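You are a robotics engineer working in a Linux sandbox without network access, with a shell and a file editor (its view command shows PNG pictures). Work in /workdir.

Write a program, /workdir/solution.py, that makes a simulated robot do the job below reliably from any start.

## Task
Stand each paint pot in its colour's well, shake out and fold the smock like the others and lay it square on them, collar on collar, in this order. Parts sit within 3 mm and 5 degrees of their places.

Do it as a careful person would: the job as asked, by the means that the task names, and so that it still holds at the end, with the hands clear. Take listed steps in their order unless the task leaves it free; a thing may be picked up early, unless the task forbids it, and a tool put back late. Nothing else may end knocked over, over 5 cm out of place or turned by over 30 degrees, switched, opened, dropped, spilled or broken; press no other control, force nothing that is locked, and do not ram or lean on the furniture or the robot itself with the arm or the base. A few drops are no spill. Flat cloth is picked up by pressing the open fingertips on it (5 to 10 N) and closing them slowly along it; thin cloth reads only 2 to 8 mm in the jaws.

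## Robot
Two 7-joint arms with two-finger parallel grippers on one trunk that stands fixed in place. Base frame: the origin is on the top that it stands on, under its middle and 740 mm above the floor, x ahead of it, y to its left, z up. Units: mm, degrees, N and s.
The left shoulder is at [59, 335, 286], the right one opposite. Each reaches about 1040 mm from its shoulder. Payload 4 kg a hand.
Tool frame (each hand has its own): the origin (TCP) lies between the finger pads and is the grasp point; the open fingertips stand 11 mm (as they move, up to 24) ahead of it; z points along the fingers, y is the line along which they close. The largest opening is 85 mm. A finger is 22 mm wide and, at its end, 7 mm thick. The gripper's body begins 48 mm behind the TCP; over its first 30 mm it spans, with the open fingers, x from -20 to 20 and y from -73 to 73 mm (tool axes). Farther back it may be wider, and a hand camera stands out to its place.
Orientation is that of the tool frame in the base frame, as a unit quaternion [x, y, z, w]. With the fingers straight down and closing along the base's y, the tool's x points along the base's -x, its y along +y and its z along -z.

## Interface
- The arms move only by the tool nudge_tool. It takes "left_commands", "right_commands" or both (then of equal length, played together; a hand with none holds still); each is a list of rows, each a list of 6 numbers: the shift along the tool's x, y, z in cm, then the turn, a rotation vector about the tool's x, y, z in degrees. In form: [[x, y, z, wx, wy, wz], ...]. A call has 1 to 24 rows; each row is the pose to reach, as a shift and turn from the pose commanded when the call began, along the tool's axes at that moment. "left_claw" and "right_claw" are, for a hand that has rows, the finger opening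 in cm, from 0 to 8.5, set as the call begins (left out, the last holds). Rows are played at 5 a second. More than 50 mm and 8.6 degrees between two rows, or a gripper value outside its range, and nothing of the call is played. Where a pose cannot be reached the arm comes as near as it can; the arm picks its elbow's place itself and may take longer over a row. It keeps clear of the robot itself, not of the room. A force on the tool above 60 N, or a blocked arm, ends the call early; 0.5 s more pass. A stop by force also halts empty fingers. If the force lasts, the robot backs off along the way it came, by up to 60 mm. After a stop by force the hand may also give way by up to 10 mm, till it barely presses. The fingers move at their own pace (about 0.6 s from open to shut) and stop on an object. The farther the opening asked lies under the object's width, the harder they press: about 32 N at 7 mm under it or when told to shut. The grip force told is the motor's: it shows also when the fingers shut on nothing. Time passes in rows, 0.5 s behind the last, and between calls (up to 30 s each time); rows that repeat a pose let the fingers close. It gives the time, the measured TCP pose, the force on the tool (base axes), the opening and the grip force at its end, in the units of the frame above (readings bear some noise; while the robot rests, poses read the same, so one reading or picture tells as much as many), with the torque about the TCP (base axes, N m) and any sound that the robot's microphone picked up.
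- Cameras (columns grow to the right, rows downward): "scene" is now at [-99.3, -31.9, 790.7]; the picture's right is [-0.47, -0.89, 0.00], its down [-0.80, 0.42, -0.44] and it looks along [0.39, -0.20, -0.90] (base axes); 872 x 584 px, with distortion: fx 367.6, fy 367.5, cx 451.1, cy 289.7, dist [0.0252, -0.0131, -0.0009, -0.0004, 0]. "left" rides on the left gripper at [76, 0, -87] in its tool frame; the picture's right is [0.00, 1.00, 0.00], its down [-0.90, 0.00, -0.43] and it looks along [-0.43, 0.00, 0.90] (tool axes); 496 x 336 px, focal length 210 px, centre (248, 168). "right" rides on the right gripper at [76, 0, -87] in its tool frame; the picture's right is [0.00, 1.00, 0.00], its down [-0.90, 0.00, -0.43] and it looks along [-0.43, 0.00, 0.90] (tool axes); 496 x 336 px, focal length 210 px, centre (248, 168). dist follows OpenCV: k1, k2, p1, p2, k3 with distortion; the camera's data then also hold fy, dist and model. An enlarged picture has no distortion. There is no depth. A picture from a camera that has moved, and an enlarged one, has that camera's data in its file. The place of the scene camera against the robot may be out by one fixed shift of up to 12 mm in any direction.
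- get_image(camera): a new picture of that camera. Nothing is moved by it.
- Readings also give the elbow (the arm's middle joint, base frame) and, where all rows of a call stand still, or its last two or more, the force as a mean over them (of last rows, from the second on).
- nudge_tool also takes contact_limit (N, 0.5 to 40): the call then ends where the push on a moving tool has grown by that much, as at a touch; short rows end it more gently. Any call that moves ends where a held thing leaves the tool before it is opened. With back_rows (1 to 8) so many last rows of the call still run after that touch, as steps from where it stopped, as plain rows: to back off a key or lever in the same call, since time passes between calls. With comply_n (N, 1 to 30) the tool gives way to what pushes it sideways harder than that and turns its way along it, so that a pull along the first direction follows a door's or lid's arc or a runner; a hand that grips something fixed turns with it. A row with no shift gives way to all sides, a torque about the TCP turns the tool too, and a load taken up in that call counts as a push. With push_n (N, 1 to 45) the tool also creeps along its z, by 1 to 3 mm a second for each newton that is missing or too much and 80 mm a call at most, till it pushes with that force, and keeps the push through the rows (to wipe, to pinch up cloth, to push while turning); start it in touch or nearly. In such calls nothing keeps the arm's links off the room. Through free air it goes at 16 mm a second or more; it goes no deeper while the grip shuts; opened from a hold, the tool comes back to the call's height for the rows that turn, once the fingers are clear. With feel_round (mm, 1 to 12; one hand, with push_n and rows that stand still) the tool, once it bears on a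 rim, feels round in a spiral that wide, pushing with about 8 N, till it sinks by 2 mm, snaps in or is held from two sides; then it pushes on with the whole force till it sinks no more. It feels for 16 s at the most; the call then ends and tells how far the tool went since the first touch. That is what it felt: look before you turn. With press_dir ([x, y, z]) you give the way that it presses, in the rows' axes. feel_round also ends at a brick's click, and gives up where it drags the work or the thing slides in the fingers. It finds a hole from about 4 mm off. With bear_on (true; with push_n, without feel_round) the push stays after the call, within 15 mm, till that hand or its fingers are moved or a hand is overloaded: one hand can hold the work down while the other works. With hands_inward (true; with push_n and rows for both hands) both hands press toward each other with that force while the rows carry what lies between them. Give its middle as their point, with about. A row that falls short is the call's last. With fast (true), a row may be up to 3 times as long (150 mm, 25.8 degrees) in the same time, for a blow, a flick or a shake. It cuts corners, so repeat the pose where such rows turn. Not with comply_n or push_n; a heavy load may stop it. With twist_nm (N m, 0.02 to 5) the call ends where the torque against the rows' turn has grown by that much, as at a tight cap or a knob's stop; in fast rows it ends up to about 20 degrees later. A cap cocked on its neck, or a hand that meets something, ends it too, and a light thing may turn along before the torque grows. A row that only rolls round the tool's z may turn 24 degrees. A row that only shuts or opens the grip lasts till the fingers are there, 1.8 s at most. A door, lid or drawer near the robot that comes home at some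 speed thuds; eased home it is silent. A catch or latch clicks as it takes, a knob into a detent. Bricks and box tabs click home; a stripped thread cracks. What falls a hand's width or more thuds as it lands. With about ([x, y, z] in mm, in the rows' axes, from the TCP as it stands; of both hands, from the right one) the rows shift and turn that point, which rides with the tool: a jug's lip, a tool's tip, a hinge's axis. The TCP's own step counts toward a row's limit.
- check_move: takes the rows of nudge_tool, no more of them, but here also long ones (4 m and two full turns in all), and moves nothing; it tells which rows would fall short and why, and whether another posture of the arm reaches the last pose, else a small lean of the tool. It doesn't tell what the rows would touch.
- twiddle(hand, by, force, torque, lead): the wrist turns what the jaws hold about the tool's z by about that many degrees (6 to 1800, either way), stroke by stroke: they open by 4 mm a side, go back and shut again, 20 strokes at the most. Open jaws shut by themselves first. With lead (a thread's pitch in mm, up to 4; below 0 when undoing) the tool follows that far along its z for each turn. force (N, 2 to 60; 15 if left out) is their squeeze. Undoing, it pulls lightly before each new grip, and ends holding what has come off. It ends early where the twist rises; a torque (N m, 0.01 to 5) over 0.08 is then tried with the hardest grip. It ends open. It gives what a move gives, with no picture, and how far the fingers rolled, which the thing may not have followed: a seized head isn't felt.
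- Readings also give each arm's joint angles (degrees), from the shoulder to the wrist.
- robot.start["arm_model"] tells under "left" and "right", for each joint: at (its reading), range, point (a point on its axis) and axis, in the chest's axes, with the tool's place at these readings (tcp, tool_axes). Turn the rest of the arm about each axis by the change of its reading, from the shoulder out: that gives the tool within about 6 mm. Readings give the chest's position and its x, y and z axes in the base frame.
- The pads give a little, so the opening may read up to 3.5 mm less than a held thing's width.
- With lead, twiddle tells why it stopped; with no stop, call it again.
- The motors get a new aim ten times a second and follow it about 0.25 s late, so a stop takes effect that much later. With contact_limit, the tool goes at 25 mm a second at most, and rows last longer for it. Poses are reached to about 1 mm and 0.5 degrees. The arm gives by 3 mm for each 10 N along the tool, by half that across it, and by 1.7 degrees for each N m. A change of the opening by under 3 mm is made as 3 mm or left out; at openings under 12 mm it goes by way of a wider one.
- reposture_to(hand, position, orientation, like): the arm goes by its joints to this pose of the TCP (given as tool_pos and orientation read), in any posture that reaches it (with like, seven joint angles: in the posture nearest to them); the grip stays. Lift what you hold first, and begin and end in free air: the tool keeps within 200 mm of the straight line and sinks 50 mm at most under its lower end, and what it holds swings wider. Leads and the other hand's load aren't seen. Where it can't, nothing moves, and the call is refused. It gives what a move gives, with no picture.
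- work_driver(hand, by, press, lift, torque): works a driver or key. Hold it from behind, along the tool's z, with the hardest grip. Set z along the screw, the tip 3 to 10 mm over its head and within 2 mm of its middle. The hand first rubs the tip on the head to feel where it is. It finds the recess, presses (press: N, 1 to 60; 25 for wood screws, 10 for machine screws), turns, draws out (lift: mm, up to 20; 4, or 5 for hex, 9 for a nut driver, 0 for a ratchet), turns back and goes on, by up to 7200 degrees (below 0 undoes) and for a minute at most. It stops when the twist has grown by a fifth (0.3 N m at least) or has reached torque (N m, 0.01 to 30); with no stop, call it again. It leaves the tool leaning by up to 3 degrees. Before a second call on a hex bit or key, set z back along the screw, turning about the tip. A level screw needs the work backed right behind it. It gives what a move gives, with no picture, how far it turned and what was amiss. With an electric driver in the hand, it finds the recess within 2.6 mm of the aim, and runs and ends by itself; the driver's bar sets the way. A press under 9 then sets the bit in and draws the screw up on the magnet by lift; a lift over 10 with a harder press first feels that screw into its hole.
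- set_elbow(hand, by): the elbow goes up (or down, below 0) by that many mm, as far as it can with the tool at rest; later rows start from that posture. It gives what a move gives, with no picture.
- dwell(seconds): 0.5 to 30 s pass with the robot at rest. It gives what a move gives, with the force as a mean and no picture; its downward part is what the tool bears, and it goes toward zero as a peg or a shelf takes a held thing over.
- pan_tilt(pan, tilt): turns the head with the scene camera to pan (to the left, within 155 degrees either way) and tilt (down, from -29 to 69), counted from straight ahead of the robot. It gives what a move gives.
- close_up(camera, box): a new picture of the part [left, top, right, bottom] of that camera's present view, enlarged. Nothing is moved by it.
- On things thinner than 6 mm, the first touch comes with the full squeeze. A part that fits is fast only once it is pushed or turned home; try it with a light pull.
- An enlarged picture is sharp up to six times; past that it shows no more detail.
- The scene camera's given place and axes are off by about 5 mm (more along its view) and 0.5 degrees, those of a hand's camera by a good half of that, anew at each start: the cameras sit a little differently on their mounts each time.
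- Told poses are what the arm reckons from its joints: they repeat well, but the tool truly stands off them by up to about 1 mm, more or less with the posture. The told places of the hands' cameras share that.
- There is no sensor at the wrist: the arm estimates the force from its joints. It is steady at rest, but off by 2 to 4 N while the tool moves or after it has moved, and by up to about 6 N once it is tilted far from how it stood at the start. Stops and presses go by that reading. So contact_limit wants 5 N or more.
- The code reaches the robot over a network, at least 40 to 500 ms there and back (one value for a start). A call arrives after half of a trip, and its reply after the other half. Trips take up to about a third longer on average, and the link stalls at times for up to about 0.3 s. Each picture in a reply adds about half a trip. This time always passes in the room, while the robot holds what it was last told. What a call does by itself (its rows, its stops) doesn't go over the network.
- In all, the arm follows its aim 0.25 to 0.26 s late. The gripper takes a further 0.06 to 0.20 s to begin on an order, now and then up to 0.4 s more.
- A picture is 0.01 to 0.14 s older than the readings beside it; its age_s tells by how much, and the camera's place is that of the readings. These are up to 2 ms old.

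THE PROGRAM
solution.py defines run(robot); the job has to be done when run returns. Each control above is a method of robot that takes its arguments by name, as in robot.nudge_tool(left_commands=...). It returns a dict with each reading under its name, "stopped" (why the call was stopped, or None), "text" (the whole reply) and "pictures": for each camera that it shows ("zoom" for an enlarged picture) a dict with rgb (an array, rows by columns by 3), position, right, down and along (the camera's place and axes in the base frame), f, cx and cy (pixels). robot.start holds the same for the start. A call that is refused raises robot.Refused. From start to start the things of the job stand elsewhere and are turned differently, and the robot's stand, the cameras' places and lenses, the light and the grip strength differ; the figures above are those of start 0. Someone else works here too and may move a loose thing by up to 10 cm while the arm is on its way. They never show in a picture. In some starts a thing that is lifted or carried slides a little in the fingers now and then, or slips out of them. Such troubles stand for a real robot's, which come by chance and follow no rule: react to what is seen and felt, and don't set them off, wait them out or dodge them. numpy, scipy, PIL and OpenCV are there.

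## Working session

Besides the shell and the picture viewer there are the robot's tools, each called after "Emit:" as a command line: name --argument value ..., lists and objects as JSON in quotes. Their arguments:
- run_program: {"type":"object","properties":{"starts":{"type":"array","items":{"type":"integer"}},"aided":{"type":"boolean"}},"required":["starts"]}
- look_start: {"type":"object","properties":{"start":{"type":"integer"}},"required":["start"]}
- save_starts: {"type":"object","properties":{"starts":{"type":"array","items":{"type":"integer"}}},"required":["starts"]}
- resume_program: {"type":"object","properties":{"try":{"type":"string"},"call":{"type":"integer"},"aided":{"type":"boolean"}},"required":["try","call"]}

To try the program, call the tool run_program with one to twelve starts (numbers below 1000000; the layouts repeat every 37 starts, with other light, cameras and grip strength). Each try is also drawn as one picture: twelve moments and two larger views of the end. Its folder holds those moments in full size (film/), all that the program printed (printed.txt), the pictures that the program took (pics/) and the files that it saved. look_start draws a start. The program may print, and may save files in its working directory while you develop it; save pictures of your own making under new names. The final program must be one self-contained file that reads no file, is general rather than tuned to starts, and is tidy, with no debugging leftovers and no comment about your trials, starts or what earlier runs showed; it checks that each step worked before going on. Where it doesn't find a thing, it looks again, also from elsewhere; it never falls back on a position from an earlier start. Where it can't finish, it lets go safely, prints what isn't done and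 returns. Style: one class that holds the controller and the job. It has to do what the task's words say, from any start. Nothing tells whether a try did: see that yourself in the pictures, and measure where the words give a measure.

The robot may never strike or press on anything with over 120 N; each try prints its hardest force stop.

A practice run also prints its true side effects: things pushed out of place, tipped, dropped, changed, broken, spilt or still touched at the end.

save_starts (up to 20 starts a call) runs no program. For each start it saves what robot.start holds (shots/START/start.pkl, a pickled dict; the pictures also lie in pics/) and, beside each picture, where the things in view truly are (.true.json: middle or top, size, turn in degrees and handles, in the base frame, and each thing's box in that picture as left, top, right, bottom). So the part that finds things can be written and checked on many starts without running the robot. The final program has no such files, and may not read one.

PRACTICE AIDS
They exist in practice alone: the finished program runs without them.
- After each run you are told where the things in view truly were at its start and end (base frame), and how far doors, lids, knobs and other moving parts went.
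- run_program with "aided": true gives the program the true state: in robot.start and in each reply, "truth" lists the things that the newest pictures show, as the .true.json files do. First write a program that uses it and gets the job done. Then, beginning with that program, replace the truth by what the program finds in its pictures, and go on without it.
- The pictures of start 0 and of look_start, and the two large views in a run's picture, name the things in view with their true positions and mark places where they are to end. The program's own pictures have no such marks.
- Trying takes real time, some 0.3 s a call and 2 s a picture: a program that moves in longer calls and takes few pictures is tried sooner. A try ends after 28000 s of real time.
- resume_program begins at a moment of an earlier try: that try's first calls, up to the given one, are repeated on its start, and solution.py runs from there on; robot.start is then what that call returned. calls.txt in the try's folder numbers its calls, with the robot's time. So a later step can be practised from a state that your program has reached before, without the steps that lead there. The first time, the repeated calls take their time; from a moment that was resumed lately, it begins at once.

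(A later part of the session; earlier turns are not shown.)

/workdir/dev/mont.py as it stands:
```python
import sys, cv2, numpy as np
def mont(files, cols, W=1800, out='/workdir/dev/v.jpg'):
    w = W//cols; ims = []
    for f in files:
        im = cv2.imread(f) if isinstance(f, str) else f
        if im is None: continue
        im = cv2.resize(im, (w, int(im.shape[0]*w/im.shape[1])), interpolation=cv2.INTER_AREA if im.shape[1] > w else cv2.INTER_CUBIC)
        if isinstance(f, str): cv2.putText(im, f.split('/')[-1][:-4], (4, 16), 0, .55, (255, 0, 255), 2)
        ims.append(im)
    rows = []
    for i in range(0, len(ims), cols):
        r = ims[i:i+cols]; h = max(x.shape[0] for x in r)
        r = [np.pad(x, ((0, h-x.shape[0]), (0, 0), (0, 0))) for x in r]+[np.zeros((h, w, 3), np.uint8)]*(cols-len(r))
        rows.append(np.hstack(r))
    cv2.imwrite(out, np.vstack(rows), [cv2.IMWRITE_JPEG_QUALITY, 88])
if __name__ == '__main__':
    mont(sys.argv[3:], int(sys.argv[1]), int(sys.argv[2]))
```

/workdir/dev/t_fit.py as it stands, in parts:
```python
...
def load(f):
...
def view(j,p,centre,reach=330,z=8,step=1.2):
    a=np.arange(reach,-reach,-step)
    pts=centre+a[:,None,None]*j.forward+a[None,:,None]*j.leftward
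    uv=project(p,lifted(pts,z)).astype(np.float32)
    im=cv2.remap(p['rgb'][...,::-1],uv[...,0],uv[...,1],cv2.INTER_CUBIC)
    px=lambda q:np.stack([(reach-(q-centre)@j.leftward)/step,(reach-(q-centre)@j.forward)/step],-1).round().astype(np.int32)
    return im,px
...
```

Emit:
run_program --starts '[59,70,37,38,73,43,46,41,57,61,72,68]' --aided true

```text
start 59: the program ran to its end; ended at 1130 s after 479 calls; force stops 0; side effects: none; picture: runs/045_start59/film.png
truly, at the start (base frame, mm): paint pot middle [351.0, 61.0, 18.0], turned -6.0 degrees; paint pot middle [464.0, -116.0, 18.0], turned -86.0 degrees; paint pot middle [347.0, -156.0, 32.0], turned -144.0 degrees; paint pot middle [465.0, -24.0, 19.0], turned 98.0 degrees; paint pot middle [280.0, -98.0, 32.0], turned -90.0 degrees; yellow painting smock middle [-34.0, -864.0, 32.0], its own corners (two of the hem, then the upper outer ends) [[-1.0, -936.0, 1.0], [-35.0, -871.0, 1.0], [40.0, -782.0, 1.0], [-86.0, -942.0, 1.0]], the middle of its top edge [-43.0, -778.0, 5.0], 20% lying open; folded smock middle [300.0, -748.0, 40.0], turned 84.0 degrees; folded smock middle [290.0, -745.0, 19.0], turned 81.0 degrees; smock board middle [295.0, -752.0, 5.0], turned 83.0 degrees; pots board middle [270.0, -85.0, 5.0], turned 90.0 degrees
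truly, at the end (base frame, mm): paint pot middle [159.0, -144.0, 40.0], turned -84.0 degrees; paint pot middle [158.0, -86.0, 40.0], turned -77.0 degrees; paint pot middle [158.0, -27.0, 40.0], turned -128.0 degrees; paint pot middle [219.0, -143.0, 40.0], turned 164.0 degrees; paint pot middle [218.0, -26.0, 40.0], turned -74.0 degrees; yellow painting smock middle [328.0, -383.0, 18.0], its own corners (two of the hem, then the upper outer ends) [[412.0, -416.0, 50.0], [139.0, -450.0, 2.0], [345.0, -451.0, 5.0], [445.0, -240.0, 4.0]], the middle of its top edge [310.0, -293.0, 2.0], 32% lying open
LATE

start 70: the program ran to its end; ended at 769 s after 358 calls; force stops 0; side effects: none; picture: runs/045_start70/film.png
truly, at the start (base frame, mm): paint pot middle [243.0, 137.0, 23.0], turned -120.0 degrees; paint pot middle [410.0, -101.0, 32.0], turned 98.0 degrees; paint pot middle [415.0, -156.0, 32.0], turned -95.0 degrees; paint pot middle [418.0, 59.0, 19.0], turned 179.0 degrees; paint pot middle [315.0, -85.0, 32.0], turned 150.0 degrees; yellow painting smock middle [-14.0, -861.0, 32.0], its own corners (two of the hem, then the upper outer ends) [[0.0, -939.0, 1.0], [-17.0, -868.0, 1.0], [79.0, -801.0, 1.0], [-84.0, -924.0, 1.0]], the middle of its top edge [-1.0, -776.0, 5.0], 20% lying open; pots board middle [270.0, -85.0, 5.0], turned 90.0 degrees; beech pot holder middle [188.0, -85.0, 18.0], turned 90.0 degrees
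truly, at the end (base frame, mm): paint pot middle [163.0, -144.0, 40.0], turned -148.0 degrees; paint pot middle [163.0, -86.0, 40.0], turned 117.0 degrees; paint pot middle [162.0, -28.0, 40.0], turned -79.0 degrees; paint pot middle [222.0, -143.0, 40.0], turned 58.0 degrees; paint pot middle [222.0, -27.0, 40.0], turned 165.0 degrees; yellow painting smock middle [316.0, -839.0, 64.0], its own corners (two of the hem, then the upper outer ends) [[186.0, -888.0, 60.0], [258.0, -774.0, 70.0], [300.0, -777.0, 69.0], [267.0, -816.0, 71.0]], the middle of its top edge [214.0, -807.0, 53.0], 29% lying open
Done.

start 37: the program ran to its end; ended at 709 s after 346 calls; force stops 0; side effects: none; picture: runs/045_start37/film.png
truly, at the start (base frame, mm): paint pot middle [324.0, 339.0, 23.0], turned -69.0 degrees; paint pot middle [376.0, 106.0, 32.0], turned -87.0 degrees; paint pot middle [315.0, 97.0, 32.0], turned 100.0 degrees; paint pot middle [397.0, 306.0, 19.0], turned 169.0 degrees; paint pot middle [324.0, 198.0, 32.0], turned -162.0 degrees; yellow painting smock middle [-31.0, -627.0, 32.0], its own corners (two of the hem, then the upper outer ends) [[4.0, -698.0, 1.0], [-32.0, -635.0, 1.0], [41.0, -543.0, 1.0], [-80.0, -708.0, 1.0]], the middle of its top edge [-43.0, -541.0, 5.0], 21% lying open; pots board middle [270.0, 165.0, 5.0], turned 90.0 degrees; beech pot holder middle [188.0, 165.0, 18.0], turned 90.0 degrees
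truly, at the end (base frame, mm): paint pot middle [159.0, 108.0, 40.0], turned -88.0 degrees; paint pot middle [160.0, 164.0, 40.0], turned -102.0 degrees; paint pot middle [160.0, 222.0, 40.0], turned 10.0 degrees; paint pot middle [218.0, 106.0, 40.0], turned 10.0 degrees; paint pot middle [220.0, 222.0, 40.0], turned -147.0 degrees; yellow painting smock middle [274.0, -568.0, 62.0], its own corners (two of the hem, then the upper outer ends) [[164.0, -616.0, 52.0], [187.0, -509.0, 69.0], [236.0, -481.0, 66.0], [237.0, -537.0, 75.0]], the middle of its top edge [166.0, -543.0, 58.0], 29% lying open; folded smock middle [263.0, -562.0, 40.0], turned 83.0 degrees
Done.

start 38: the program ran to its end; ended at 915 s after 428 calls; force stops 0; side effects: none; picture: runs/045_start38/film.png
truly, at the start (base frame, mm): paint pot middle [446.0, 179.0, 23.0], turned -34.0 degrees; paint pot middle [496.0, -13.0, 32.0], turned -17.0 degrees; paint pot middle [415.0, -53.0, 32.0], turned 100.0 degrees; paint pot middle [506.0, 94.0, 32.0], turned -109.0 degrees; paint pot middle [385.0, 17.0, 32.0], turned -74.0 degrees; yellow painting smock middle [110.0, -748.0, 32.0], its own corners (two of the hem, then the upper outer ends) [[105.0, -827.0, 1.0], [105.0, -754.0, 1.0], [214.0, -711.0, 1.0], [27.0, -793.0, 1.0]], the middle of its top edge [142.0, -668.0, 5.0], 21% lying open; folded smock middle [384.0, -702.0, 40.0], turned 95.0 degrees; folded smock middle [371.0, -709.0, 19.0], turned 92.0 degrees; smock board middle [379.0, -707.0, 5.0], turned 93.0 degrees; pots board middle [370.0, 15.0, 5.0], turned 90.0 degrees; beech pot holder middle [288.0, 15.0, 18.0], turned 90.0 degrees
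truly, at the end (base frame, mm): paint pot middle [258.0, -41.0, 40.0], turned -35.0 degrees; paint pot middle [258.0, 17.0, 40.0], turned 12.0 degrees; paint pot middle [259.0, 75.0, 40.0], turned 100.0 degrees; paint pot middle [318.0, -42.0, 40.0], turned -109.0 degrees; paint pot middle [319.0, 75.0, 40.0], turned -59.0 degrees; yellow painting smock middle [464.0, -359.0, 9.0], its own corners (two of the hem, then the upper outer ends) [[466.0, -138.0, 15.0], [495.0, -141.0, 17.0], [486.0, -451.0, 34.0], [477.0, -458.0, 5.0]], the middle of its top edge [463.0, -551.0, 2.0], 49% lying open
LATE

start 73: the program ran to its end; ended at 646 s after 346 calls; force stops 0; side effects: none; picture: runs/045_start73/film.png
truly, at the start (base frame, mm): paint pot middle [355.0, 173.0, 23.0], turned -21.0 degrees; paint pot middle [458.0, -184.0, 18.0], turned -1.0 degrees; paint pot middle [455.0, 38.0, 32.0], turned 69.0 degrees; paint pot middle [469.0, -45.0, 32.0], turned 125.0 degrees; paint pot middle [344.0, 3.0, 32.0], turned -122.0 degrees; yellow painting smock middle [48.0, -814.0, 32.0], its own corners (two of the hem, then the upper outer ends) [[36.0, -892.0, 1.0], [43.0, -820.0, 1.0], [156.0, -787.0, 1.0], [-39.0, -851.0, 1.0]], the middle of its top edge [88.0, -737.0, 5.0], 21% lying open; pots board middle [320.0, -35.0, 5.0], turned 90.0 degrees; folded smock middle [355.0, -761.0, 40.0], turned 85.0 degrees; beech pot holder middle [238.0, -35.0, 18.0], turned 90.0 degrees; folded smock middle [345.0, -759.0, 19.0], turned 82.0 degrees; smock board middle [349.0, -765.0, 5.0], turned 84.0 degrees
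truly, at the end (base frame, mm): paint pot middle [209.0, -93.0, 40.0], turned -37.0 degrees; paint pot middle [212.0, -36.0, 40.0], turned 158.0 degrees; paint pot middle [213.0, 22.0, 40.0], turned 70.0 degrees; paint pot middle [270.0, -96.0, 40.0], turned 139.0 degrees; paint pot middle [273.0, 20.0, 40.0], turned -109.0 degrees; yellow painting smock middle [368.0, -762.0, 65.0], its own corners (two of the hem, then the upper outer ends) [[252.0, -818.0, 55.0], [303.0, -716.0, 60.0], [329.0, -695.0, 65.0], [316.0, -768.0, 61.0]], the middle of its top edge [256.0, -764.0, 52.0], 28% lying open; folded smock middle [355.0, -757.0, 40.0], turned 87.0 degrees
Done.

start 43: the program ran to its end; ended at 803 s after 358 calls; force stops 0; side effects: none; picture: runs/045_start43/film.png
truly, at the start (base frame, mm): paint pot middle [180.0, 313.0, 23.0], turned -180.0 degrees; paint pot middle [397.0, 139.0, 32.0], turned 2.0 degrees; paint pot middle [353.0, 200.0, 32.0], turned 94.0 degrees; paint pot middle [299.0, 268.0, 32.0], turned 94.0 degrees; paint pot middle [265.0, 187.0, 32.0], turned 29.0 degrees; yellow painting smock middle [608.0, -609.0, 32.0], its own corners (two of the hem, then the upper outer ends) [[650.0, -676.0, 2.0], [608.0, -617.0, 1.0], [670.0, -518.0, 1.0], [567.0, -694.0, 1.0]], the middle of its top edge [587.0, -525.0, 5.0], 20% lying open; pots board middle [251.0, 131.0, 5.0], turned 135.0 degrees; beech pot holder middle [193.0, 73.0, 18.0], turned 135.0 degrees
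truly, at the end (base frame, mm): paint pot middle [211.0, 1.0, 40.0], turned -83.0 degrees; paint pot middle [172.0, 44.0, 40.0], turned 28.0 degrees; paint pot middle [132.0, 87.0, 40.0], turned 105.0 degrees; paint pot middle [256.0, 42.0, 40.0], turned 81.0 degrees; paint pot middle [177.0, 127.0, 40.0], turned 27.0 degrees; yellow painting smock middle [419.0, -220.0, 11.0], its own corners (two of the hem, then the upper outer ends) [[323.0, -44.0, 12.0], [232.0, -79.0, 4.0], [564.0, -132.0, 6.0], [546.0, -247.0, 20.0]], the middle of its top edge [528.0, -371.0, 2.0], 45% lying open
LATE

start 46: the program ran to its end; ended at 619 s after 329 calls; force stops 0; side effects: none; picture: runs/045_start46/film.png
truly, at the start (base frame, mm): paint pot middle [361.0, 399.0, 23.0], turned -162.0 degrees; paint pot middle [510.0, 145.0, 32.0], turned -131.0 degrees; paint pot middle [423.0, 132.0, 32.0], turned 175.0 degrees; paint pot middle [480.0, 311.0, 32.0], turned 124.0 degrees; paint pot middle [415.0, 215.0, 32.0], turned 150.0 degrees; yellow painting smock middle [84.0, -521.0, 32.0], its own corners (two of the hem, then the upper outer ends) [[113.0, -595.0, 1.0], [83.0, -529.0, 1.0], [163.0, -444.0, 1.0], [28.0, -597.0, 1.0]], the middle of its top edge [80.0, -435.0, 5.0], 21% lying open; pots board middle [370.0, 215.0, 5.0], turned 90.0 degrees; beech pot holder middle [288.0, 215.0, 18.0], turned 90.0 degrees
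truly, at the end (base frame, mm): paint pot middle [258.0, 157.0, 40.0], turned 138.0 degrees; paint pot middle [259.0, 215.0, 40.0], turned -161.0 degrees; paint pot middle [259.0, 273.0, 40.0], turned 175.0 degrees; paint pot middle [318.0, 156.0, 40.0], turned 94.0 degrees; paint pot middle [319.0, 273.0, 40.0], turned 150.0 degrees; yellow painting smock middle [423.0, -520.0, 62.0], its own corners (two of the hem, then the upper outer ends) [[320.0, -597.0, 54.0], [332.0, -492.0, 67.0], [364.0, -442.0, 63.0], [386.0, -478.0, 77.0]], the middle of its top edge [310.0, -518.0, 52.0], 30% lying open; folded smock middle [412.0, -529.0, 40.0], turned 94.0 degrees; folded smock middle [400.0, -536.0, 19.0], turned 92.0 degrees; smock board middle [407.0, -534.0, 5.0], turned 93.0 degrees
Done.

start 41: the program ran to its end; ended at 860 s after 438 calls; force stops 0; side effects: none; picture: runs/045_start41/film.png
truly, at the start (base frame, mm): paint pot middle [295.0, 199.0, 23.0], turned 40.0 degrees; paint pot middle [510.0, 48.0, 18.0], turned -89.0 degrees; paint pot middle [451.0, -128.0, 32.0], turned 164.0 degrees; paint pot middle [350.0, -114.0, 32.0], turned -61.0 degrees; paint pot middle [513.0, -5.0, 18.0], turned 80.0 degrees; yellow painting smock middle [32.0, -803.0, 32.0], its own corners (two of the hem, then the upper outer ends) [[11.0, -880.0, 1.0], [26.0, -808.0, 1.0], [141.0, -788.0, 1.0], [-58.0, -831.0, 1.0]], the middle of its top edge [79.0, -731.0, 5.0], 20% lying open; pots board middle [320.0, -35.0, 5.0], turned 90.0 degrees; folded smock middle [329.0, -824.0, 40.0], turned 91.0 degrees; folded smock middle [319.0, -828.0, 19.0], turned 88.0 degrees; smock board middle [324.0, -829.0, 5.0], turned 90.0 degrees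; beech pot holder middle [238.0, -35.0, 18.0], turned 90.0 degrees
truly, at the end (base frame, mm): paint pot middle [204.0, -92.0, 40.0], turned 25.0 degrees; paint pot middle [204.0, -34.0, 40.0], turned -20.0 degrees; paint pot middle [204.0, 24.0, 40.0], turned -166.0 degrees; paint pot middle [264.0, -92.0, 40.0], turned -50.0 degrees; paint pot middle [263.0, 24.0, 40.0], turned 54.0 degrees; yellow painting smock middle [341.0, -817.0, 66.0], its own corners (two of the hem, then the upper outer ends) [[244.0, -886.0, 62.0], [273.0, -772.0, 54.0], [280.0, -736.0, 54.0], [288.0, -772.0, 79.0]], the middle of its top edge [221.0, -825.0, 52.0], 28% lying open
Done.

start 57: the program ran to its end; ended at 1112 s after 441 calls; force stops 0; side effects: none; picture: runs/045_start57/film.png
truly, at the start (base frame, mm): paint pot middle [339.0, 244.0, 32.0], turned -33.0 degrees; paint pot middle [461.0, 121.0, 18.0], turned -94.0 degrees; paint pot middle [315.0, 97.0, 32.0], turned 100.0 degrees; paint pot middle [407.0, 241.0, 32.0], turned -88.0 degrees; paint pot middle [315.0, 165.0, 32.0], turned 150.0 degrees; yellow painting smock middle [-49.0, -615.0, 32.0], its own corners (two of the hem, then the upper outer ends) [[-58.0, -694.0, 1.0], [-54.0, -621.0, 1.0], [57.0, -584.0, 1.0], [-134.0, -656.0, 1.0]], the middle of its top edge [-12.0, -537.0, 5.0], 20% lying open; pots board middle [270.0, 165.0, 5.0], turned 90.0 degrees; beech pot holder middle [188.0, 165.0, 18.0], turned 90.0 degrees
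truly, at the end (base frame, mm): paint pot middle [159.0, 107.0, 40.0], turned -3.0 degrees; paint pot middle [159.0, 164.0, 40.0], turned -131.0 degrees; paint pot middle [159.0, 223.0, 40.0], turned 16.0 degrees; paint pot middle [218.0, 106.0, 40.0], turned -102.0 degrees; paint pot middle [219.0, 223.0, 40.0], turned 150.0 degrees; yellow painting smock middle [202.0, -191.0, 7.0], its own corners (two of the hem, then the upper outer ends) [[296.0, -247.0, 9.0], [158.0, -397.0, 7.0], [381.0, -307.0, 9.0], [150.0, 55.0, 5.0]], the middle of its top edge [297.0, -63.0, 2.0], 57% lying open
LATE

start 61: the program ran to its end; ended at 729 s after 331 calls; force stops 0; side effects: none; picture: runs/045_start61/film.png
truly, at the start (base frame, mm): paint pot middle [187.0, 319.0, 23.0], turned 132.0 degrees; paint pot middle [393.0, 156.0, 32.0], turned -9.0 degrees; paint pot middle [331.0, 114.0, 32.0], turned 145.0 degrees; paint pot middle [306.0, 234.0, 32.0], turned 170.0 degrees; paint pot middle [282.0, 162.0, 32.0], turned -165.0 degrees; yellow painting smock middle [586.0, -639.0, 32.0], its own corners (two of the hem, then the upper outer ends) [[638.0, -699.0, 2.0], [587.0, -646.0, 1.0], [635.0, -539.0, 1.0], [558.0, -729.0, 1.0]], the middle of its top edge [553.0, -558.0, 5.0], 20% lying open; pots board middle [251.0, 130.0, 5.0], turned 135.0 degrees; beech pot holder middle [193.0, 72.0, 18.0], turned 135.0 degrees; folded smock middle [816.0, -389.0, 40.0], turned 132.0 degrees
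truly, at the end (base frame, mm): paint pot middle [217.0, 9.0, 40.0], turned -137.0 degrees; paint pot middle [175.0, 49.0, 40.0], turned 22.0 degrees; paint pot middle [134.0, 90.0, 40.0], turned 161.0 degrees; paint pot middle [259.0, 51.0, 40.0], turned 170.0 degrees; paint pot middle [176.0, 133.0, 40.0], turned -149.0 degrees; yellow painting smock middle [807.0, -382.0, 65.0], its own corners (two of the hem, then the upper outer ends) [[764.0, -471.0, 64.0], [727.0, -381.0, 55.0], [714.0, -376.0, 58.0], [777.0, -425.0, 79.0]], the middle of its top edge [729.0, -463.0, 52.0], 28% lying open
Done.

start 72: the program ran to its end; ended at 1048 s after 470 calls; force stops 0; side effects: none; picture: runs/045_start72/film.png
truly, at the start (base frame, mm): paint pot middle [310.0, 201.0, 23.0], turned -158.0 degrees; paint pot middle [416.0, -23.0, 32.0], turned 130.0 degrees; paint pot middle [406.0, 119.0, 32.0], turned -18.0 degrees; paint pot middle [406.0, 53.0, 32.0], turned -53.0 degrees; paint pot middle [289.0, 113.0, 32.0], turned 0.0 degrees; yellow painting smock middle [-57.0, -710.0, 32.0], its own corners (two of the hem, then the upper outer ends) [[-73.0, -787.0, 1.0], [-63.0, -715.0, 1.0], [51.0, -687.0, 1.0], [-146.0, -743.0, 1.0]], the middle of its top edge [-14.0, -635.0, 5.0], 20% lying open; folded smock middle [282.0, -634.0, 40.0], turned 90.0 degrees; folded smock middle [272.0, -637.0, 19.0], turned 88.0 degrees; smock board middle [277.0, -638.0, 5.0], turned 89.0 degrees; pots board middle [270.0, 65.0, 5.0], turned 90.0 degrees
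truly, at the end (base frame, mm): paint pot middle [157.0, 7.0, 40.0], turned -143.0 degrees; paint pot middle [158.0, 66.0, 40.0], turned 160.0 degrees; paint pot middle [158.0, 122.0, 40.0], turned -18.0 degrees; paint pot middle [219.0, 7.0, 40.0], turned -54.0 degrees; paint pot middle [218.0, 124.0, 40.0], turned 12.0 degrees; yellow painting smock middle [196.0, -286.0, 8.0], its own corners (two of the hem, then the upper outer ends) [[287.0, -375.0, 10.0], [118.0, -527.0, 2.0], [376.0, -382.0, 2.0], [192.0, -54.0, 1.0]], the middle of its top edge [275.0, -146.0, 2.0], 55% lying open
LATE

start 68: the program ran to its end; ended at 771 s after 376 calls; force stops 0; side effects: none; picture: runs/045_start68/film.png
truly, at the start (base frame, mm): paint pot middle [415.0, -17.0, 32.0], turned 50.0 degrees; paint pot middle [492.0, -115.0, 32.0], turned -110.0 degrees; paint pot middle [524.0, -231.0, 19.0], turned 5.0 degrees; paint pot middle [482.0, -9.0, 32.0], turned 178.0 degrees; paint pot middle [391.0, -96.0, 32.0], turned -5.0 degrees; yellow painting smock middle [88.0, -866.0, 32.0], its own corners (two of the hem, then the upper outer ends) [[76.0, -944.0, 1.0], [83.0, -872.0, 1.0], [195.0, -838.0, 1.0], [2.0, -904.0, 1.0]], the middle of its top edge [127.0, -789.0, 5.0], 21% lying open; folded smock middle [401.0, -807.0, 40.0], turned 91.0 degrees; folded smock middle [391.0, -811.0, 19.0], turned 89.0 degrees; smock board middle [396.0, -811.0, 5.0], turned 90.0 degrees; pots board middle [370.0, -85.0, 5.0], turned 90.0 degrees; beech pot holder middle [288.0, -85.0, 18.0], turned 90.0 degrees
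truly, at the end (base frame, mm): paint pot middle [260.0, -144.0, 40.0], turned 126.0 degrees; paint pot middle [260.0, -87.0, 40.0], turned -95.0 degrees; paint pot middle [260.0, -28.0, 40.0], turned 71.0 degrees; paint pot middle [320.0, -144.0, 40.0], turned -179.0 degrees; paint pot middle [320.0, -29.0, 40.0], turned 10.0 degrees; yellow painting smock middle [417.0, -807.0, 62.0], its own corners (two of the hem, then the upper outer ends) [[313.0, -879.0, 57.0], [312.0, -753.0, 57.0], [359.0, -741.0, 74.0], [381.0, -804.0, 61.0]], the middle of its top edge [310.0, -813.0, 54.0], 29% lying open; folded smock middle [400.0, -804.0, 40.0], turned 92.0 degrees
Done.
```

```bash
cd /workdir; for s in 59 70 37 38 73 43 46 41 57 61 72 68; do echo "== $s"; grep -E "NOTE (fit|folded|overhang|span)" runs/045_start$s/log.txt | sed -E 's/NOTE fit \[[^]]*\] \[[^]]*\]/fit/' | cut -c1-150; done
```

```text
== 59
fit misfit 11.8 hem 183 neck 140 area 295 [ 6.8 90.5 43.6 32.7 -1.8] True False
NOTE span 458.18202304618825
fit misfit 3.7 hem -90 neck 195 area 823 [ -1.3 155.2  99.3   4.6  -2.4] True False
NOTE span 358.3991677017078
fit misfit 4.4 hem 60 neck 73 area 1016 [ -0.6   5.3   1.3 -10.4   0.9] True True
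NOTE span 356.3479945062647
fit misfit 3.5 hem 81 neck 81 area 1085 [ -1.5 -12.2  -7.  -15.9  -3.4] False True
NOTE folded [ 362.3 -207.1  -89. ] [168.4 433.2] neck 4 bulge 3 fill 0.97
NOTE folded [378.7  28.7 -87.7] [185.6 212.2] neck 20 bulge 12 fill 0.95
NOTE folded [379.2  28.6 -87.7] [185.6 212.1] neck 19 bulge 12 fill 0.95
NOTE overhang [ 14.7 -14.6   6.3   4.6] neck [52. 79.] 1.8 [-4.3 -5.  31.   7.   5.2]
NOTE span 431.68397086152146
fit misfit 7.6 hem -0 neck -29 area 623 [  2.6  65.4 103.2  34.3   7.3] True False
NOTE span 499.7160499157376
fit misfit 7.1 hem -100 neck 168 area 783 [  2.1 164.9  72.4   4.1  10.1] True False
NOTE span 518.7756733810525
fit misfit 8.6 hem -102 neck 152 area 674 [  3.6 166.8  55.9  -1.4  -1.6] True False
== 70
fit misfit 11.6 hem 184 neck 130 area 294 [ 6.6 91.5 33.6 28.3 -1.9] True False
NOTE span 441.7090272931519
fit misfit 6.2 hem -67 neck 186 area 840 [  1.2 131.7  90.   -3.2  -1. ] True False
NOTE span 355.04440533055623
fit misfit 4.4 hem 70 neck 81 area 1049 [ -0.6  -5.   -7.  -10.7   1.9] True True
NOTE span 358.0246419844169
fit misfit 3.2 hem 87 neck 92 area 1108 [ -1.8  -5.6  -4.4 -12.   -3.7] False True
NOTE folded [ 347.7 -224.1  -87.5] [180.3 434.9] neck 8 bulge 8 fill 0.95
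NOTE folded [347.2  19.7 -88.1] [184.5 214. ] neck -0 bulge 2 fill 0.94
NOTE folded [347.7  19.9 -88.2] [184.1 212.5] neck 0 bulge 2 fill 0.95
NOTE overhang [  2.8 -14.1   9.2   1.1] neck [  4. 103.] 3.5 [ -9.8  -8.  -17.  -17.   -4.6]
== 37
fit misfit 11.8 hem -0 neck 8 area 293 [ 6.8 65.2 65.8 42.6 -1.2] True False
NOTE span 448.6203392230166
fit misfit 5.5 hem -72 neck 193 area 871 [  0.5 136.5  97.2 -14.2   3. ] True False
NOTE span 352.8249693664602
fit misfit 5.8 hem 75 neck 70 area 1023 [  0.8 -10.5   4.5 -13.   -2.3] True True
NOTE span 359.49797191706995
fit misfit 3.5 hem 84 neck 84 area 1069 [ -1.5  -9.  -10.   -5.6  -3. ] False True
NOTE folded [372.7  29.4 -89.9] [175.  438.1] neck 6 bulge 5 fill 0.95
NOTE folded [371.6  35.2 -86.9] [177.8 210.7] neck -2 bulge 2 fill 0.94
NOTE folded [372.6  34.4 -87.1] [178.2 210.8] neck -0 bulge 2 fill 0.94
NOTE overhang [ 5.2 -5.3  9.8 -1.7] neck [  6. 105.] 6.4 [ -9.2  -8.  -15.  -19.   -7.8]
== 38
fit misfit 11.6 hem 205 neck 136 area 293 [  6.6 112.5  40.   33.1  -5.5] True False
NOTE span 477.3557519543209
fit misfit 4.2 hem -89 neck 209 area 936 [ -0.8 154.4 113.  -13.7   3.4] True False
NOTE span 356.33477024171594
fit misfit 6.2 hem 47 neck 79 area 958 [ 1.2 18.5 -4.8  1.5  2.6] False True
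NOTE span 359.0175779997863
fit misfit 3.1 hem 91 neck 88 area 1110 [ -1.9  -2.   -8.2 -15.6  -3. ] True True
NOTE span 358.6937796105747
fit misfit 3.6 hem 92 neck 111 area 1140 [ -1.4  -1.2  15.2 -15.8   4.6] False True
NOTE span 358.0464063745637
fit misfit 4.8 hem 70 neck 75 area 1000 [-0.2 -5.4 -1.3 14.8 -2.4] True True
NOTE span 338.7863384664452
fit misfit 4.1 hem 87 neck 85 area 1070 [ -0.9  -6.1 -10.5  -6.1  -3.4] False False
NOTE span 358.88778619572247
fit misfit 3.5 hem 86 neck 73 area 1077 [ -1.5  -7.3   0.6 -15.4   4.2] True True
NOTE span 493.51509171603215
fit misfit 7.4 hem -100 neck 78 area 656 [  2.4 165.2  -3.7  27.9   4.4] True False
fit misfit 7.4 hem -99 neck 76 area 646 [  2.4 164.4  -2.4  29.2   3.7] True False
fit misfit 7.6 hem -101 neck 77 area 649 [  2.6 165.6  -3.1  30.2   4.5] True False
NOTE span 504.32404934381964
fit misfit 3.4 hem -91 neck 206 area 935 [ -1.6 156.4 110.2 -13.5   1.1] True False
NOTE span 359.42024475334
fit misfit 5.4 hem 62 neck 96 area 1036 [ 0.4  3.2  0.4 -7.6  2.5] False True
NOTE folded [ 465.4 -136.6  -90.8] [175.5 425.3] neck -7 bulge 5 fill 0.97
== 73
fit misfit 11.7 hem 181 neck 131 area 292 [ 6.7 87.7 34.9 26.  -5.5] True False
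NOTE span 445.9413117409161
fit misfit 4.8 hem -88 neck 210 area 904 [ -0.2 153.3 113.5  -7.7  -1.5] True False
NOTE span 349.5523917744904
fit misfit 4.9 hem 64 neck 64 area 1010 [ -0.1   0.9  10.  -13.6  -0.7] True True
NOTE span 358.529180999802
fit misfit 4.0 hem 87 neck 88 area 1114 [ -1.   -6.2  -7.8 -15.9  -3.4] False True
NOTE folded [ 417.4 -164.9  -89.8] [178.6 441.2] neck 10 bulge 7 fill 0.96
NOTE folded [406.5  63.6 -91.6] [181.2 220.9] neck 6 bulge 2 fill 0.93
NOTE folded [406.5  62.7 -91.4] [181.8 217.8] neck 12 bulge 3 fill 0.94
NOTE overhang [  1.6 -10.    7.4   3. ] neck [-14. 101.] 3.0 [-11.6  -5.   -7.  -15.   -8.5]
== 43
fit misfit 10.1 hem 291 neck -20 area 291 [  5.1 198.5  93.9  70.   -2.7] True False
NOTE span 415.95866276598946
fit misfit 6.8 hem -79 neck 208 area 859 [  1.8 144.4 111.6  26.5  -1.6] True False
NOTE span 317.3014916931865
fit misfit 8.6 hem 86 neck 100 area 925 [  3.6  -7.4   4.2 -12.3  -3.2] True False
NOTE span 424.62586200598116
fit misfit 4.7 hem -92 neck 226 area 951 [ -0.3 157.1 130.1 -12.6  10.5] True False
NOTE span 417.2231498582004
fit misfit 6.6 hem 117 neck -51 area 702 [  1.6  23.5 125.   73.4   0.8] True False
fit misfit 6.9 hem 117 neck -47 area 695 [  1.9  23.7 120.6  77.   -1. ] True False
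fit misfit 6.8 hem -117 neck 87 area 697 [  1.8 181.9  -9.   13.6   6. ] True False
NOTE span 421.102137205299
fit misfit 4.7 hem 128 neck -21 area 792 [-0.3 35.4 95.4 90.7 -1.2] True False
fit misfit 4.7 hem 129 neck -21 area 792 [-0.3 35.6 95.5 93.2 -1.3] True False
fit misfit 4.6 hem 130 neck -21 area 792 [-0.4 37.2 95.  92.3 -1.1] True False
NOTE span 328.27174493028974
fit misfit 11.4 hem -73 neck 128 area 633 [  6.4 137.8  32.2  -1.9   4.5] True False
NOTE span 441.235349269834
== 46
fit misfit 9.8 hem 233 neck -27 area 297 [  4.8 139.9 101.  100.4   2. ] True False
NOTE span 458.40252533055326
fit misfit 3.9 hem -93 neck 203 area 877 [ -1.1 157.6 107.4 -12.9  -2. ] True False
NOTE span 341.1400381790835
fit misfit 6.1 hem 47 neck 78 area 971 [ 1.1 17.8 -4.2 -3.2  1.7] True False
NOTE span 357.6230275862423
fit misfit 3.6 hem 82 neck 86 area 1085 [ -1.4 -10.8  -9.8 -15.7  -3.4] False True
NOTE folded [463.   81.4 -90.9] [174.7 434.3] neck 9 bulge 7 fill 0.97
NOTE folded [460.2  94.6 -86.6] [178.7 207.9] neck 10 bulge 2 fill 0.95
NOTE folded [461.1  94.2 -86.9] [179.8 207.4] neck 9 bulge 2 fill 0.95
NOTE overhang [15.3 -7.7  8.7 -2.3] neck [ 16. 103.] 3.6 [ -3.7  -2.   -5.  -17.   -6.6]
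== 41
fit misfit 11.7 hem 0 neck 12 area 299 [ 6.7 64.8 62.1 53.4 -4.8] True False
NOTE span 478.2039459601842
fit misfit 3.9 hem -92 neck 208 area 878 [ -1.1 157.2 111.6  -2.   -0.8] True False
NOTE span 353.45662409693267
fit misfit 4.4 hem 63 neck 77 area 1033 [ -0.6   2.4  -3.  -11.2  -0.6] True True
NOTE span 357.3118924791322
fit misfit 3.8 hem 77 neck 73 area 1042 [ -1.2 -12.4   0.6  -9.3  -1.4] False True
NOTE folded [ 414.5 -168.3  -90.3] [162.2 440.7] neck 8 bulge 5 fill 0.95
NOTE folded [419.2  64.9 -89.7] [166.3 216.3] neck 2 bulge 7 fill 0.94
NOTE folded [419.   64.4 -89.4] [167.  213.7] neck 3 bulge 7 fill 0.95
NOTE overhang [-1.9  5.6  4.9 -0.6] neck [ -6. 113.] 7.0 [-13.4  -5.  -15.  -15.   -5.7]
== 57
fit misfit 11.9 hem 209 neck 134 area 291 [  6.9 115.5  37.9  35.   -5.5] True False
NOTE span 469.13500480192755
fit misfit 4.3 hem -95 neck 193 area 825 [ -0.7 159.9  97.2  -1.   -1.5] True False
NOTE span 356.3465428919153
fit misfit 7.3 hem 48 neck 73 area 902 [ 2.3 17.   1.5 -5.8  5.7] True True
NOTE span 300.46043026454436
fit misfit 3.2 hem 68 neck 78 area 1021 [-1.8 -2.6 -3.6 -6.2  3.7] False False
NOTE span 357.41429835451123
fit misfit 4.2 hem 83 neck 73 area 1074 [ -0.8 -10.4   0.8 -15.6  -2.9] True True
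NOTE span 349.24947312275157
fit misfit 3.6 hem 73 neck 85 area 1076 [ -1.4  -8.3 -10.7 -15.7  -2.1] False True
NOTE folded [361.2  33.9 -89.8] [175.4 438.2] neck 6 bulge 2 fill 0.98
NOTE folded [353.6  30.9 -89.5] [172.7 213.5] neck 4 bulge 1 fill 0.95
NOTE folded [353.7  30.  -89.4] [172.2 213.7] neck 5 bulge 1 fill 0.95
NOTE overhang [17.5 -2.1 -2.5  7.1] neck [ 22. 107.] 6.2 [ -1.5  -5.    1.  -21.   -3.3]
NOTE span 389.8199874937251
fit misfit 9.0 hem 87 neck -14 area 615 [  4.   -6.4  87.6 103.    7.8] True False
NOTE span 491.47470762949234
== 61
fit misfit 11.1 hem -130 neck 130 area 290 [  6.1 195.1  33.6   5.9  -5.5] True False
NOTE span 458.5714431107042
fit misfit 4.5 hem -92 neck 210 area 895 [ -0.5 156.9 114.4  -2.   -0.7] True False
NOTE span 352.8328229458504
fit misfit 5.3 hem 54 neck 82 area 989 [  0.3  11.2  -7.8 -13.5   2.3] True True
NOTE span 358.9624937627431
fit misfit 4.3 hem 81 neck 78 area 1042 [ -0.7 -12.1  -3.6  -8.7  -2.3] False True
NOTE folded [410.1 108.1 -45.1] [174.4 432.6] neck 12 bulge 11 fill 0.96
NOTE folded [385.2 124.2 -48.3] [174.7 207.1] neck 6 bulge 4 fill 0.95
NOTE folded [385.7 124.8 -48.5] [174.9 207.1] neck 5 bulge 4 fill 0.94
NOTE overhang [ 7.8  8.   4.7 -1.5] neck [-10. 113.] 7.0 [-11.   -2.5 -11.  -15.   -7.7]
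== 72
fit misfit 11.8 hem 196 neck 135 area 291 [  6.8 103.5  39.3  32.7  -5.5] True False
NOTE span 474.31409364820803
fit misfit 4.0 hem -92 neck 210 area 881 [ -1.  156.5 113.7  -0.1  -2.2] True False
NOTE span 356.9014285511088
fit misfit 5.7 hem 43 neck 81 area 970 [ 0.7 22.2 -7.5  2.8  5.7] True True
NOTE span 359.476288002785
fit misfit 3.5 hem 83 neck 101 area 1123 [ -1.5 -10.1   5.1 -16.2  -3. ] False True
NOTE span 357.86761847204
fit misfit 4.5 hem 82 neck 69 area 1078 [ -0.5 -11.5   4.7 -15.5  -2.3] True True
NOTE span 359.02806869576926
fit misfit 4.9 hem 82 neck 83 area 1022 [ -0.1 -11.   -9.2  21.   -1.2] False True
NOTE span 357.40629002771357
fit misfit 3.7 hem 83 neck 74 area 1076 [ -1.3 -10.4  -0.  -15.8  -0.7] True True
NOTE span 358.3664198335542
fit misfit 2.9 hem 79 neck 90 area 1084 [ -2.1 -13.9  -6.3 -15.5  -1. ] False True
NOTE folded [367.7 -69.6 -90.2] [175.2 431.8] neck -0 bulge 14 fill 0.97
NOTE folded [361.6  31.4 -94.1] [182.2 213.7] neck 3 bulge 3 fill 0.92
NOTE folded [362.3  30.1 -94.6] [181.9 211.6] neck 8 bulge 3 fill 0.93
NOTE overhang [-4.3  4.7 22.3  0.3] neck [-20. 109.] 6.4 [  3.3  -2.   -1.  -19.  -10.4]
NOTE span 367.60937374667793
fit misfit 11.3 hem -59 neck 156 area 614 [  6.3 124.4  60.2 144.9   5.9] True False
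NOTE span 494.8464962758244
== 68
fit misfit 11.7 hem 179 neck 131 area 290 [ 6.7 86.4 34.7 25.9 -5.5] True False
NOTE span 461.211013681095
fit misfit 3.8 hem -93 neck 204 area 876 [ -1.2 157.8 107.8 -10.4   0.7] True False
NOTE span 357.5034119091034
fit misfit 5.0 hem 54 neck 73 area 978 [-0.  11.1  0.5 -7.1  0.6] True True
NOTE span 358.67837835466213
fit misfit 3.5 hem 82 neck 88 area 1098 [ -1.5 -11.5  -8.1 -15.   -3.6] False True
NOTE folded [ 460.  -216.5  -91.1] [178.9 437. ] neck 7 bulge 6 fill 0.96
NOTE folded [467.3  85.5 -93.8] [181.  207.9] neck -11 bulge 3 fill 0.96
NOTE folded [467.3  85.9 -93.8] [181.3 208.9] neck -16 bulge 3 fill 0.96
NOTE overhang [  8.3 -14.9  12.7   4.9] neck [-8. 93.] 4.0 [ -6.3  -5.  -13.   -7.   -7.6]
```

```bash
cd /workdir/dev && python show.py 4 1800 '045_start*/*_final'
```

```text
(no output)
```

View /workdir/dev/v.jpg

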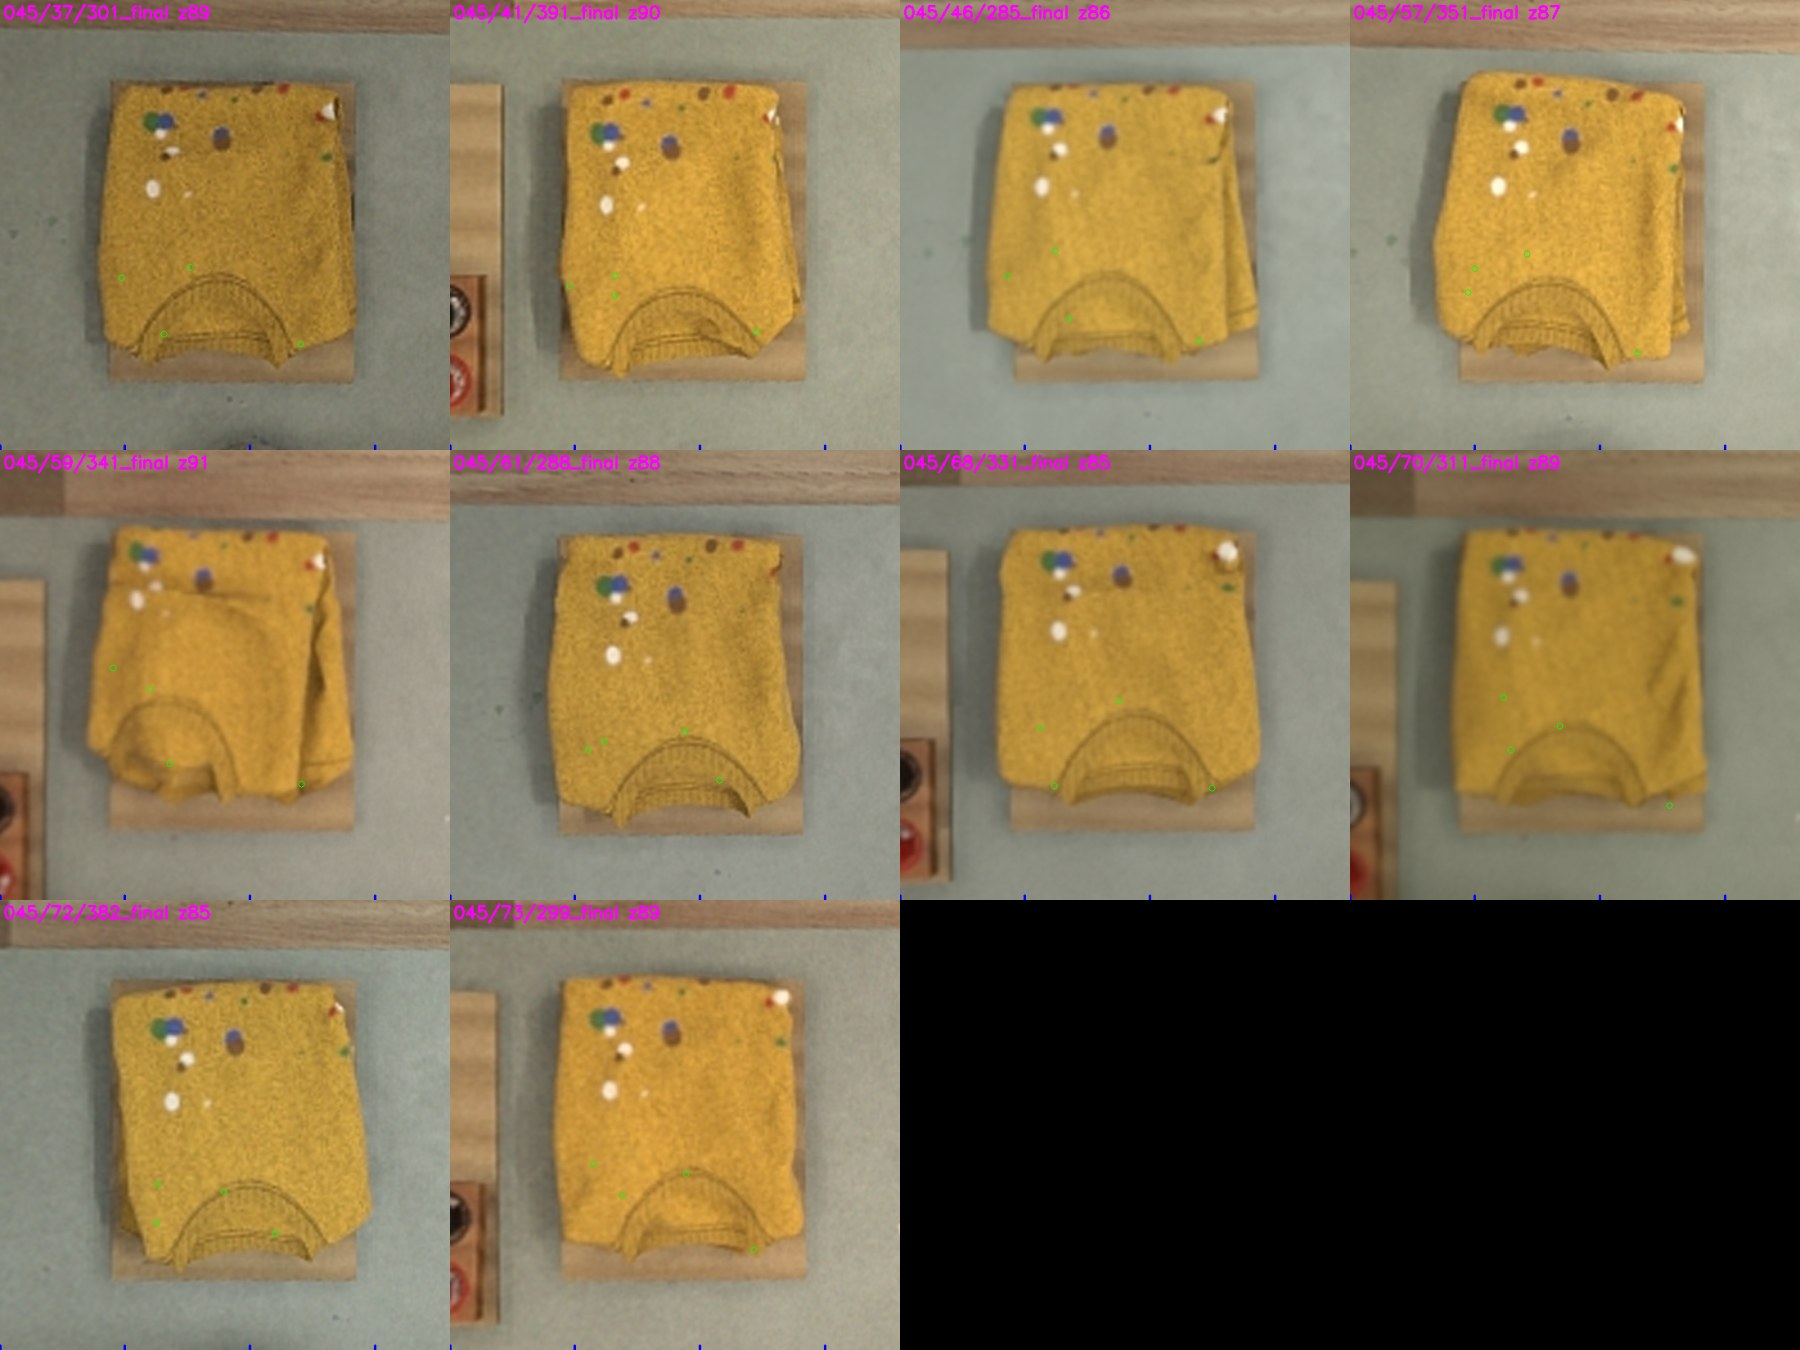

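```bash
cd /workdir/dev && cat > t_steps.py <<'E'
"""for each start: the last lay, strip, package and final picture of the first attempt"""
from t_fit import *
import re
ims=[]
for s in sys.argv[2].split(','):
    d=f'/workdir/runs/{sys.argv[1]}_start{s}/'
    L=open(d+'log.txt').read().split('\n')
    n=0; got=[]; last=None
    for l in L:
        m=re.match(r'\[(\d+)\] get_image',l)
        if m: n=int(m.group(1))
        if l.startswith('NOTE fit'): last=n
        if l.startswith('NOTE folded') and len(got)<3:
            if not got: got.append(last)
            got.append(n)
        if l.startswith('NOTE overhang'): got.append(n); break
    for k,n in enumerate(got):
        f=glob.glob(d+f'{n:03d}_*.pkl')[0]
        j,p=load(f)
        reach=[260,240,150,150][k]
        im,px=view(j,p,np.array(p['centre']),reach,p['z'],reach/275)
        cv2.putText(im,f'{s}/{n}',(4,22),0,.7,(255,0,255),2); ims.append(im)
    ims+=[ims[-1]*0]*(4-len(got))
mont(ims,4,int(sys.argv[3]))
E
python t_steps.py 045 46,57,59,72 1800
```

```text
(no output)
```

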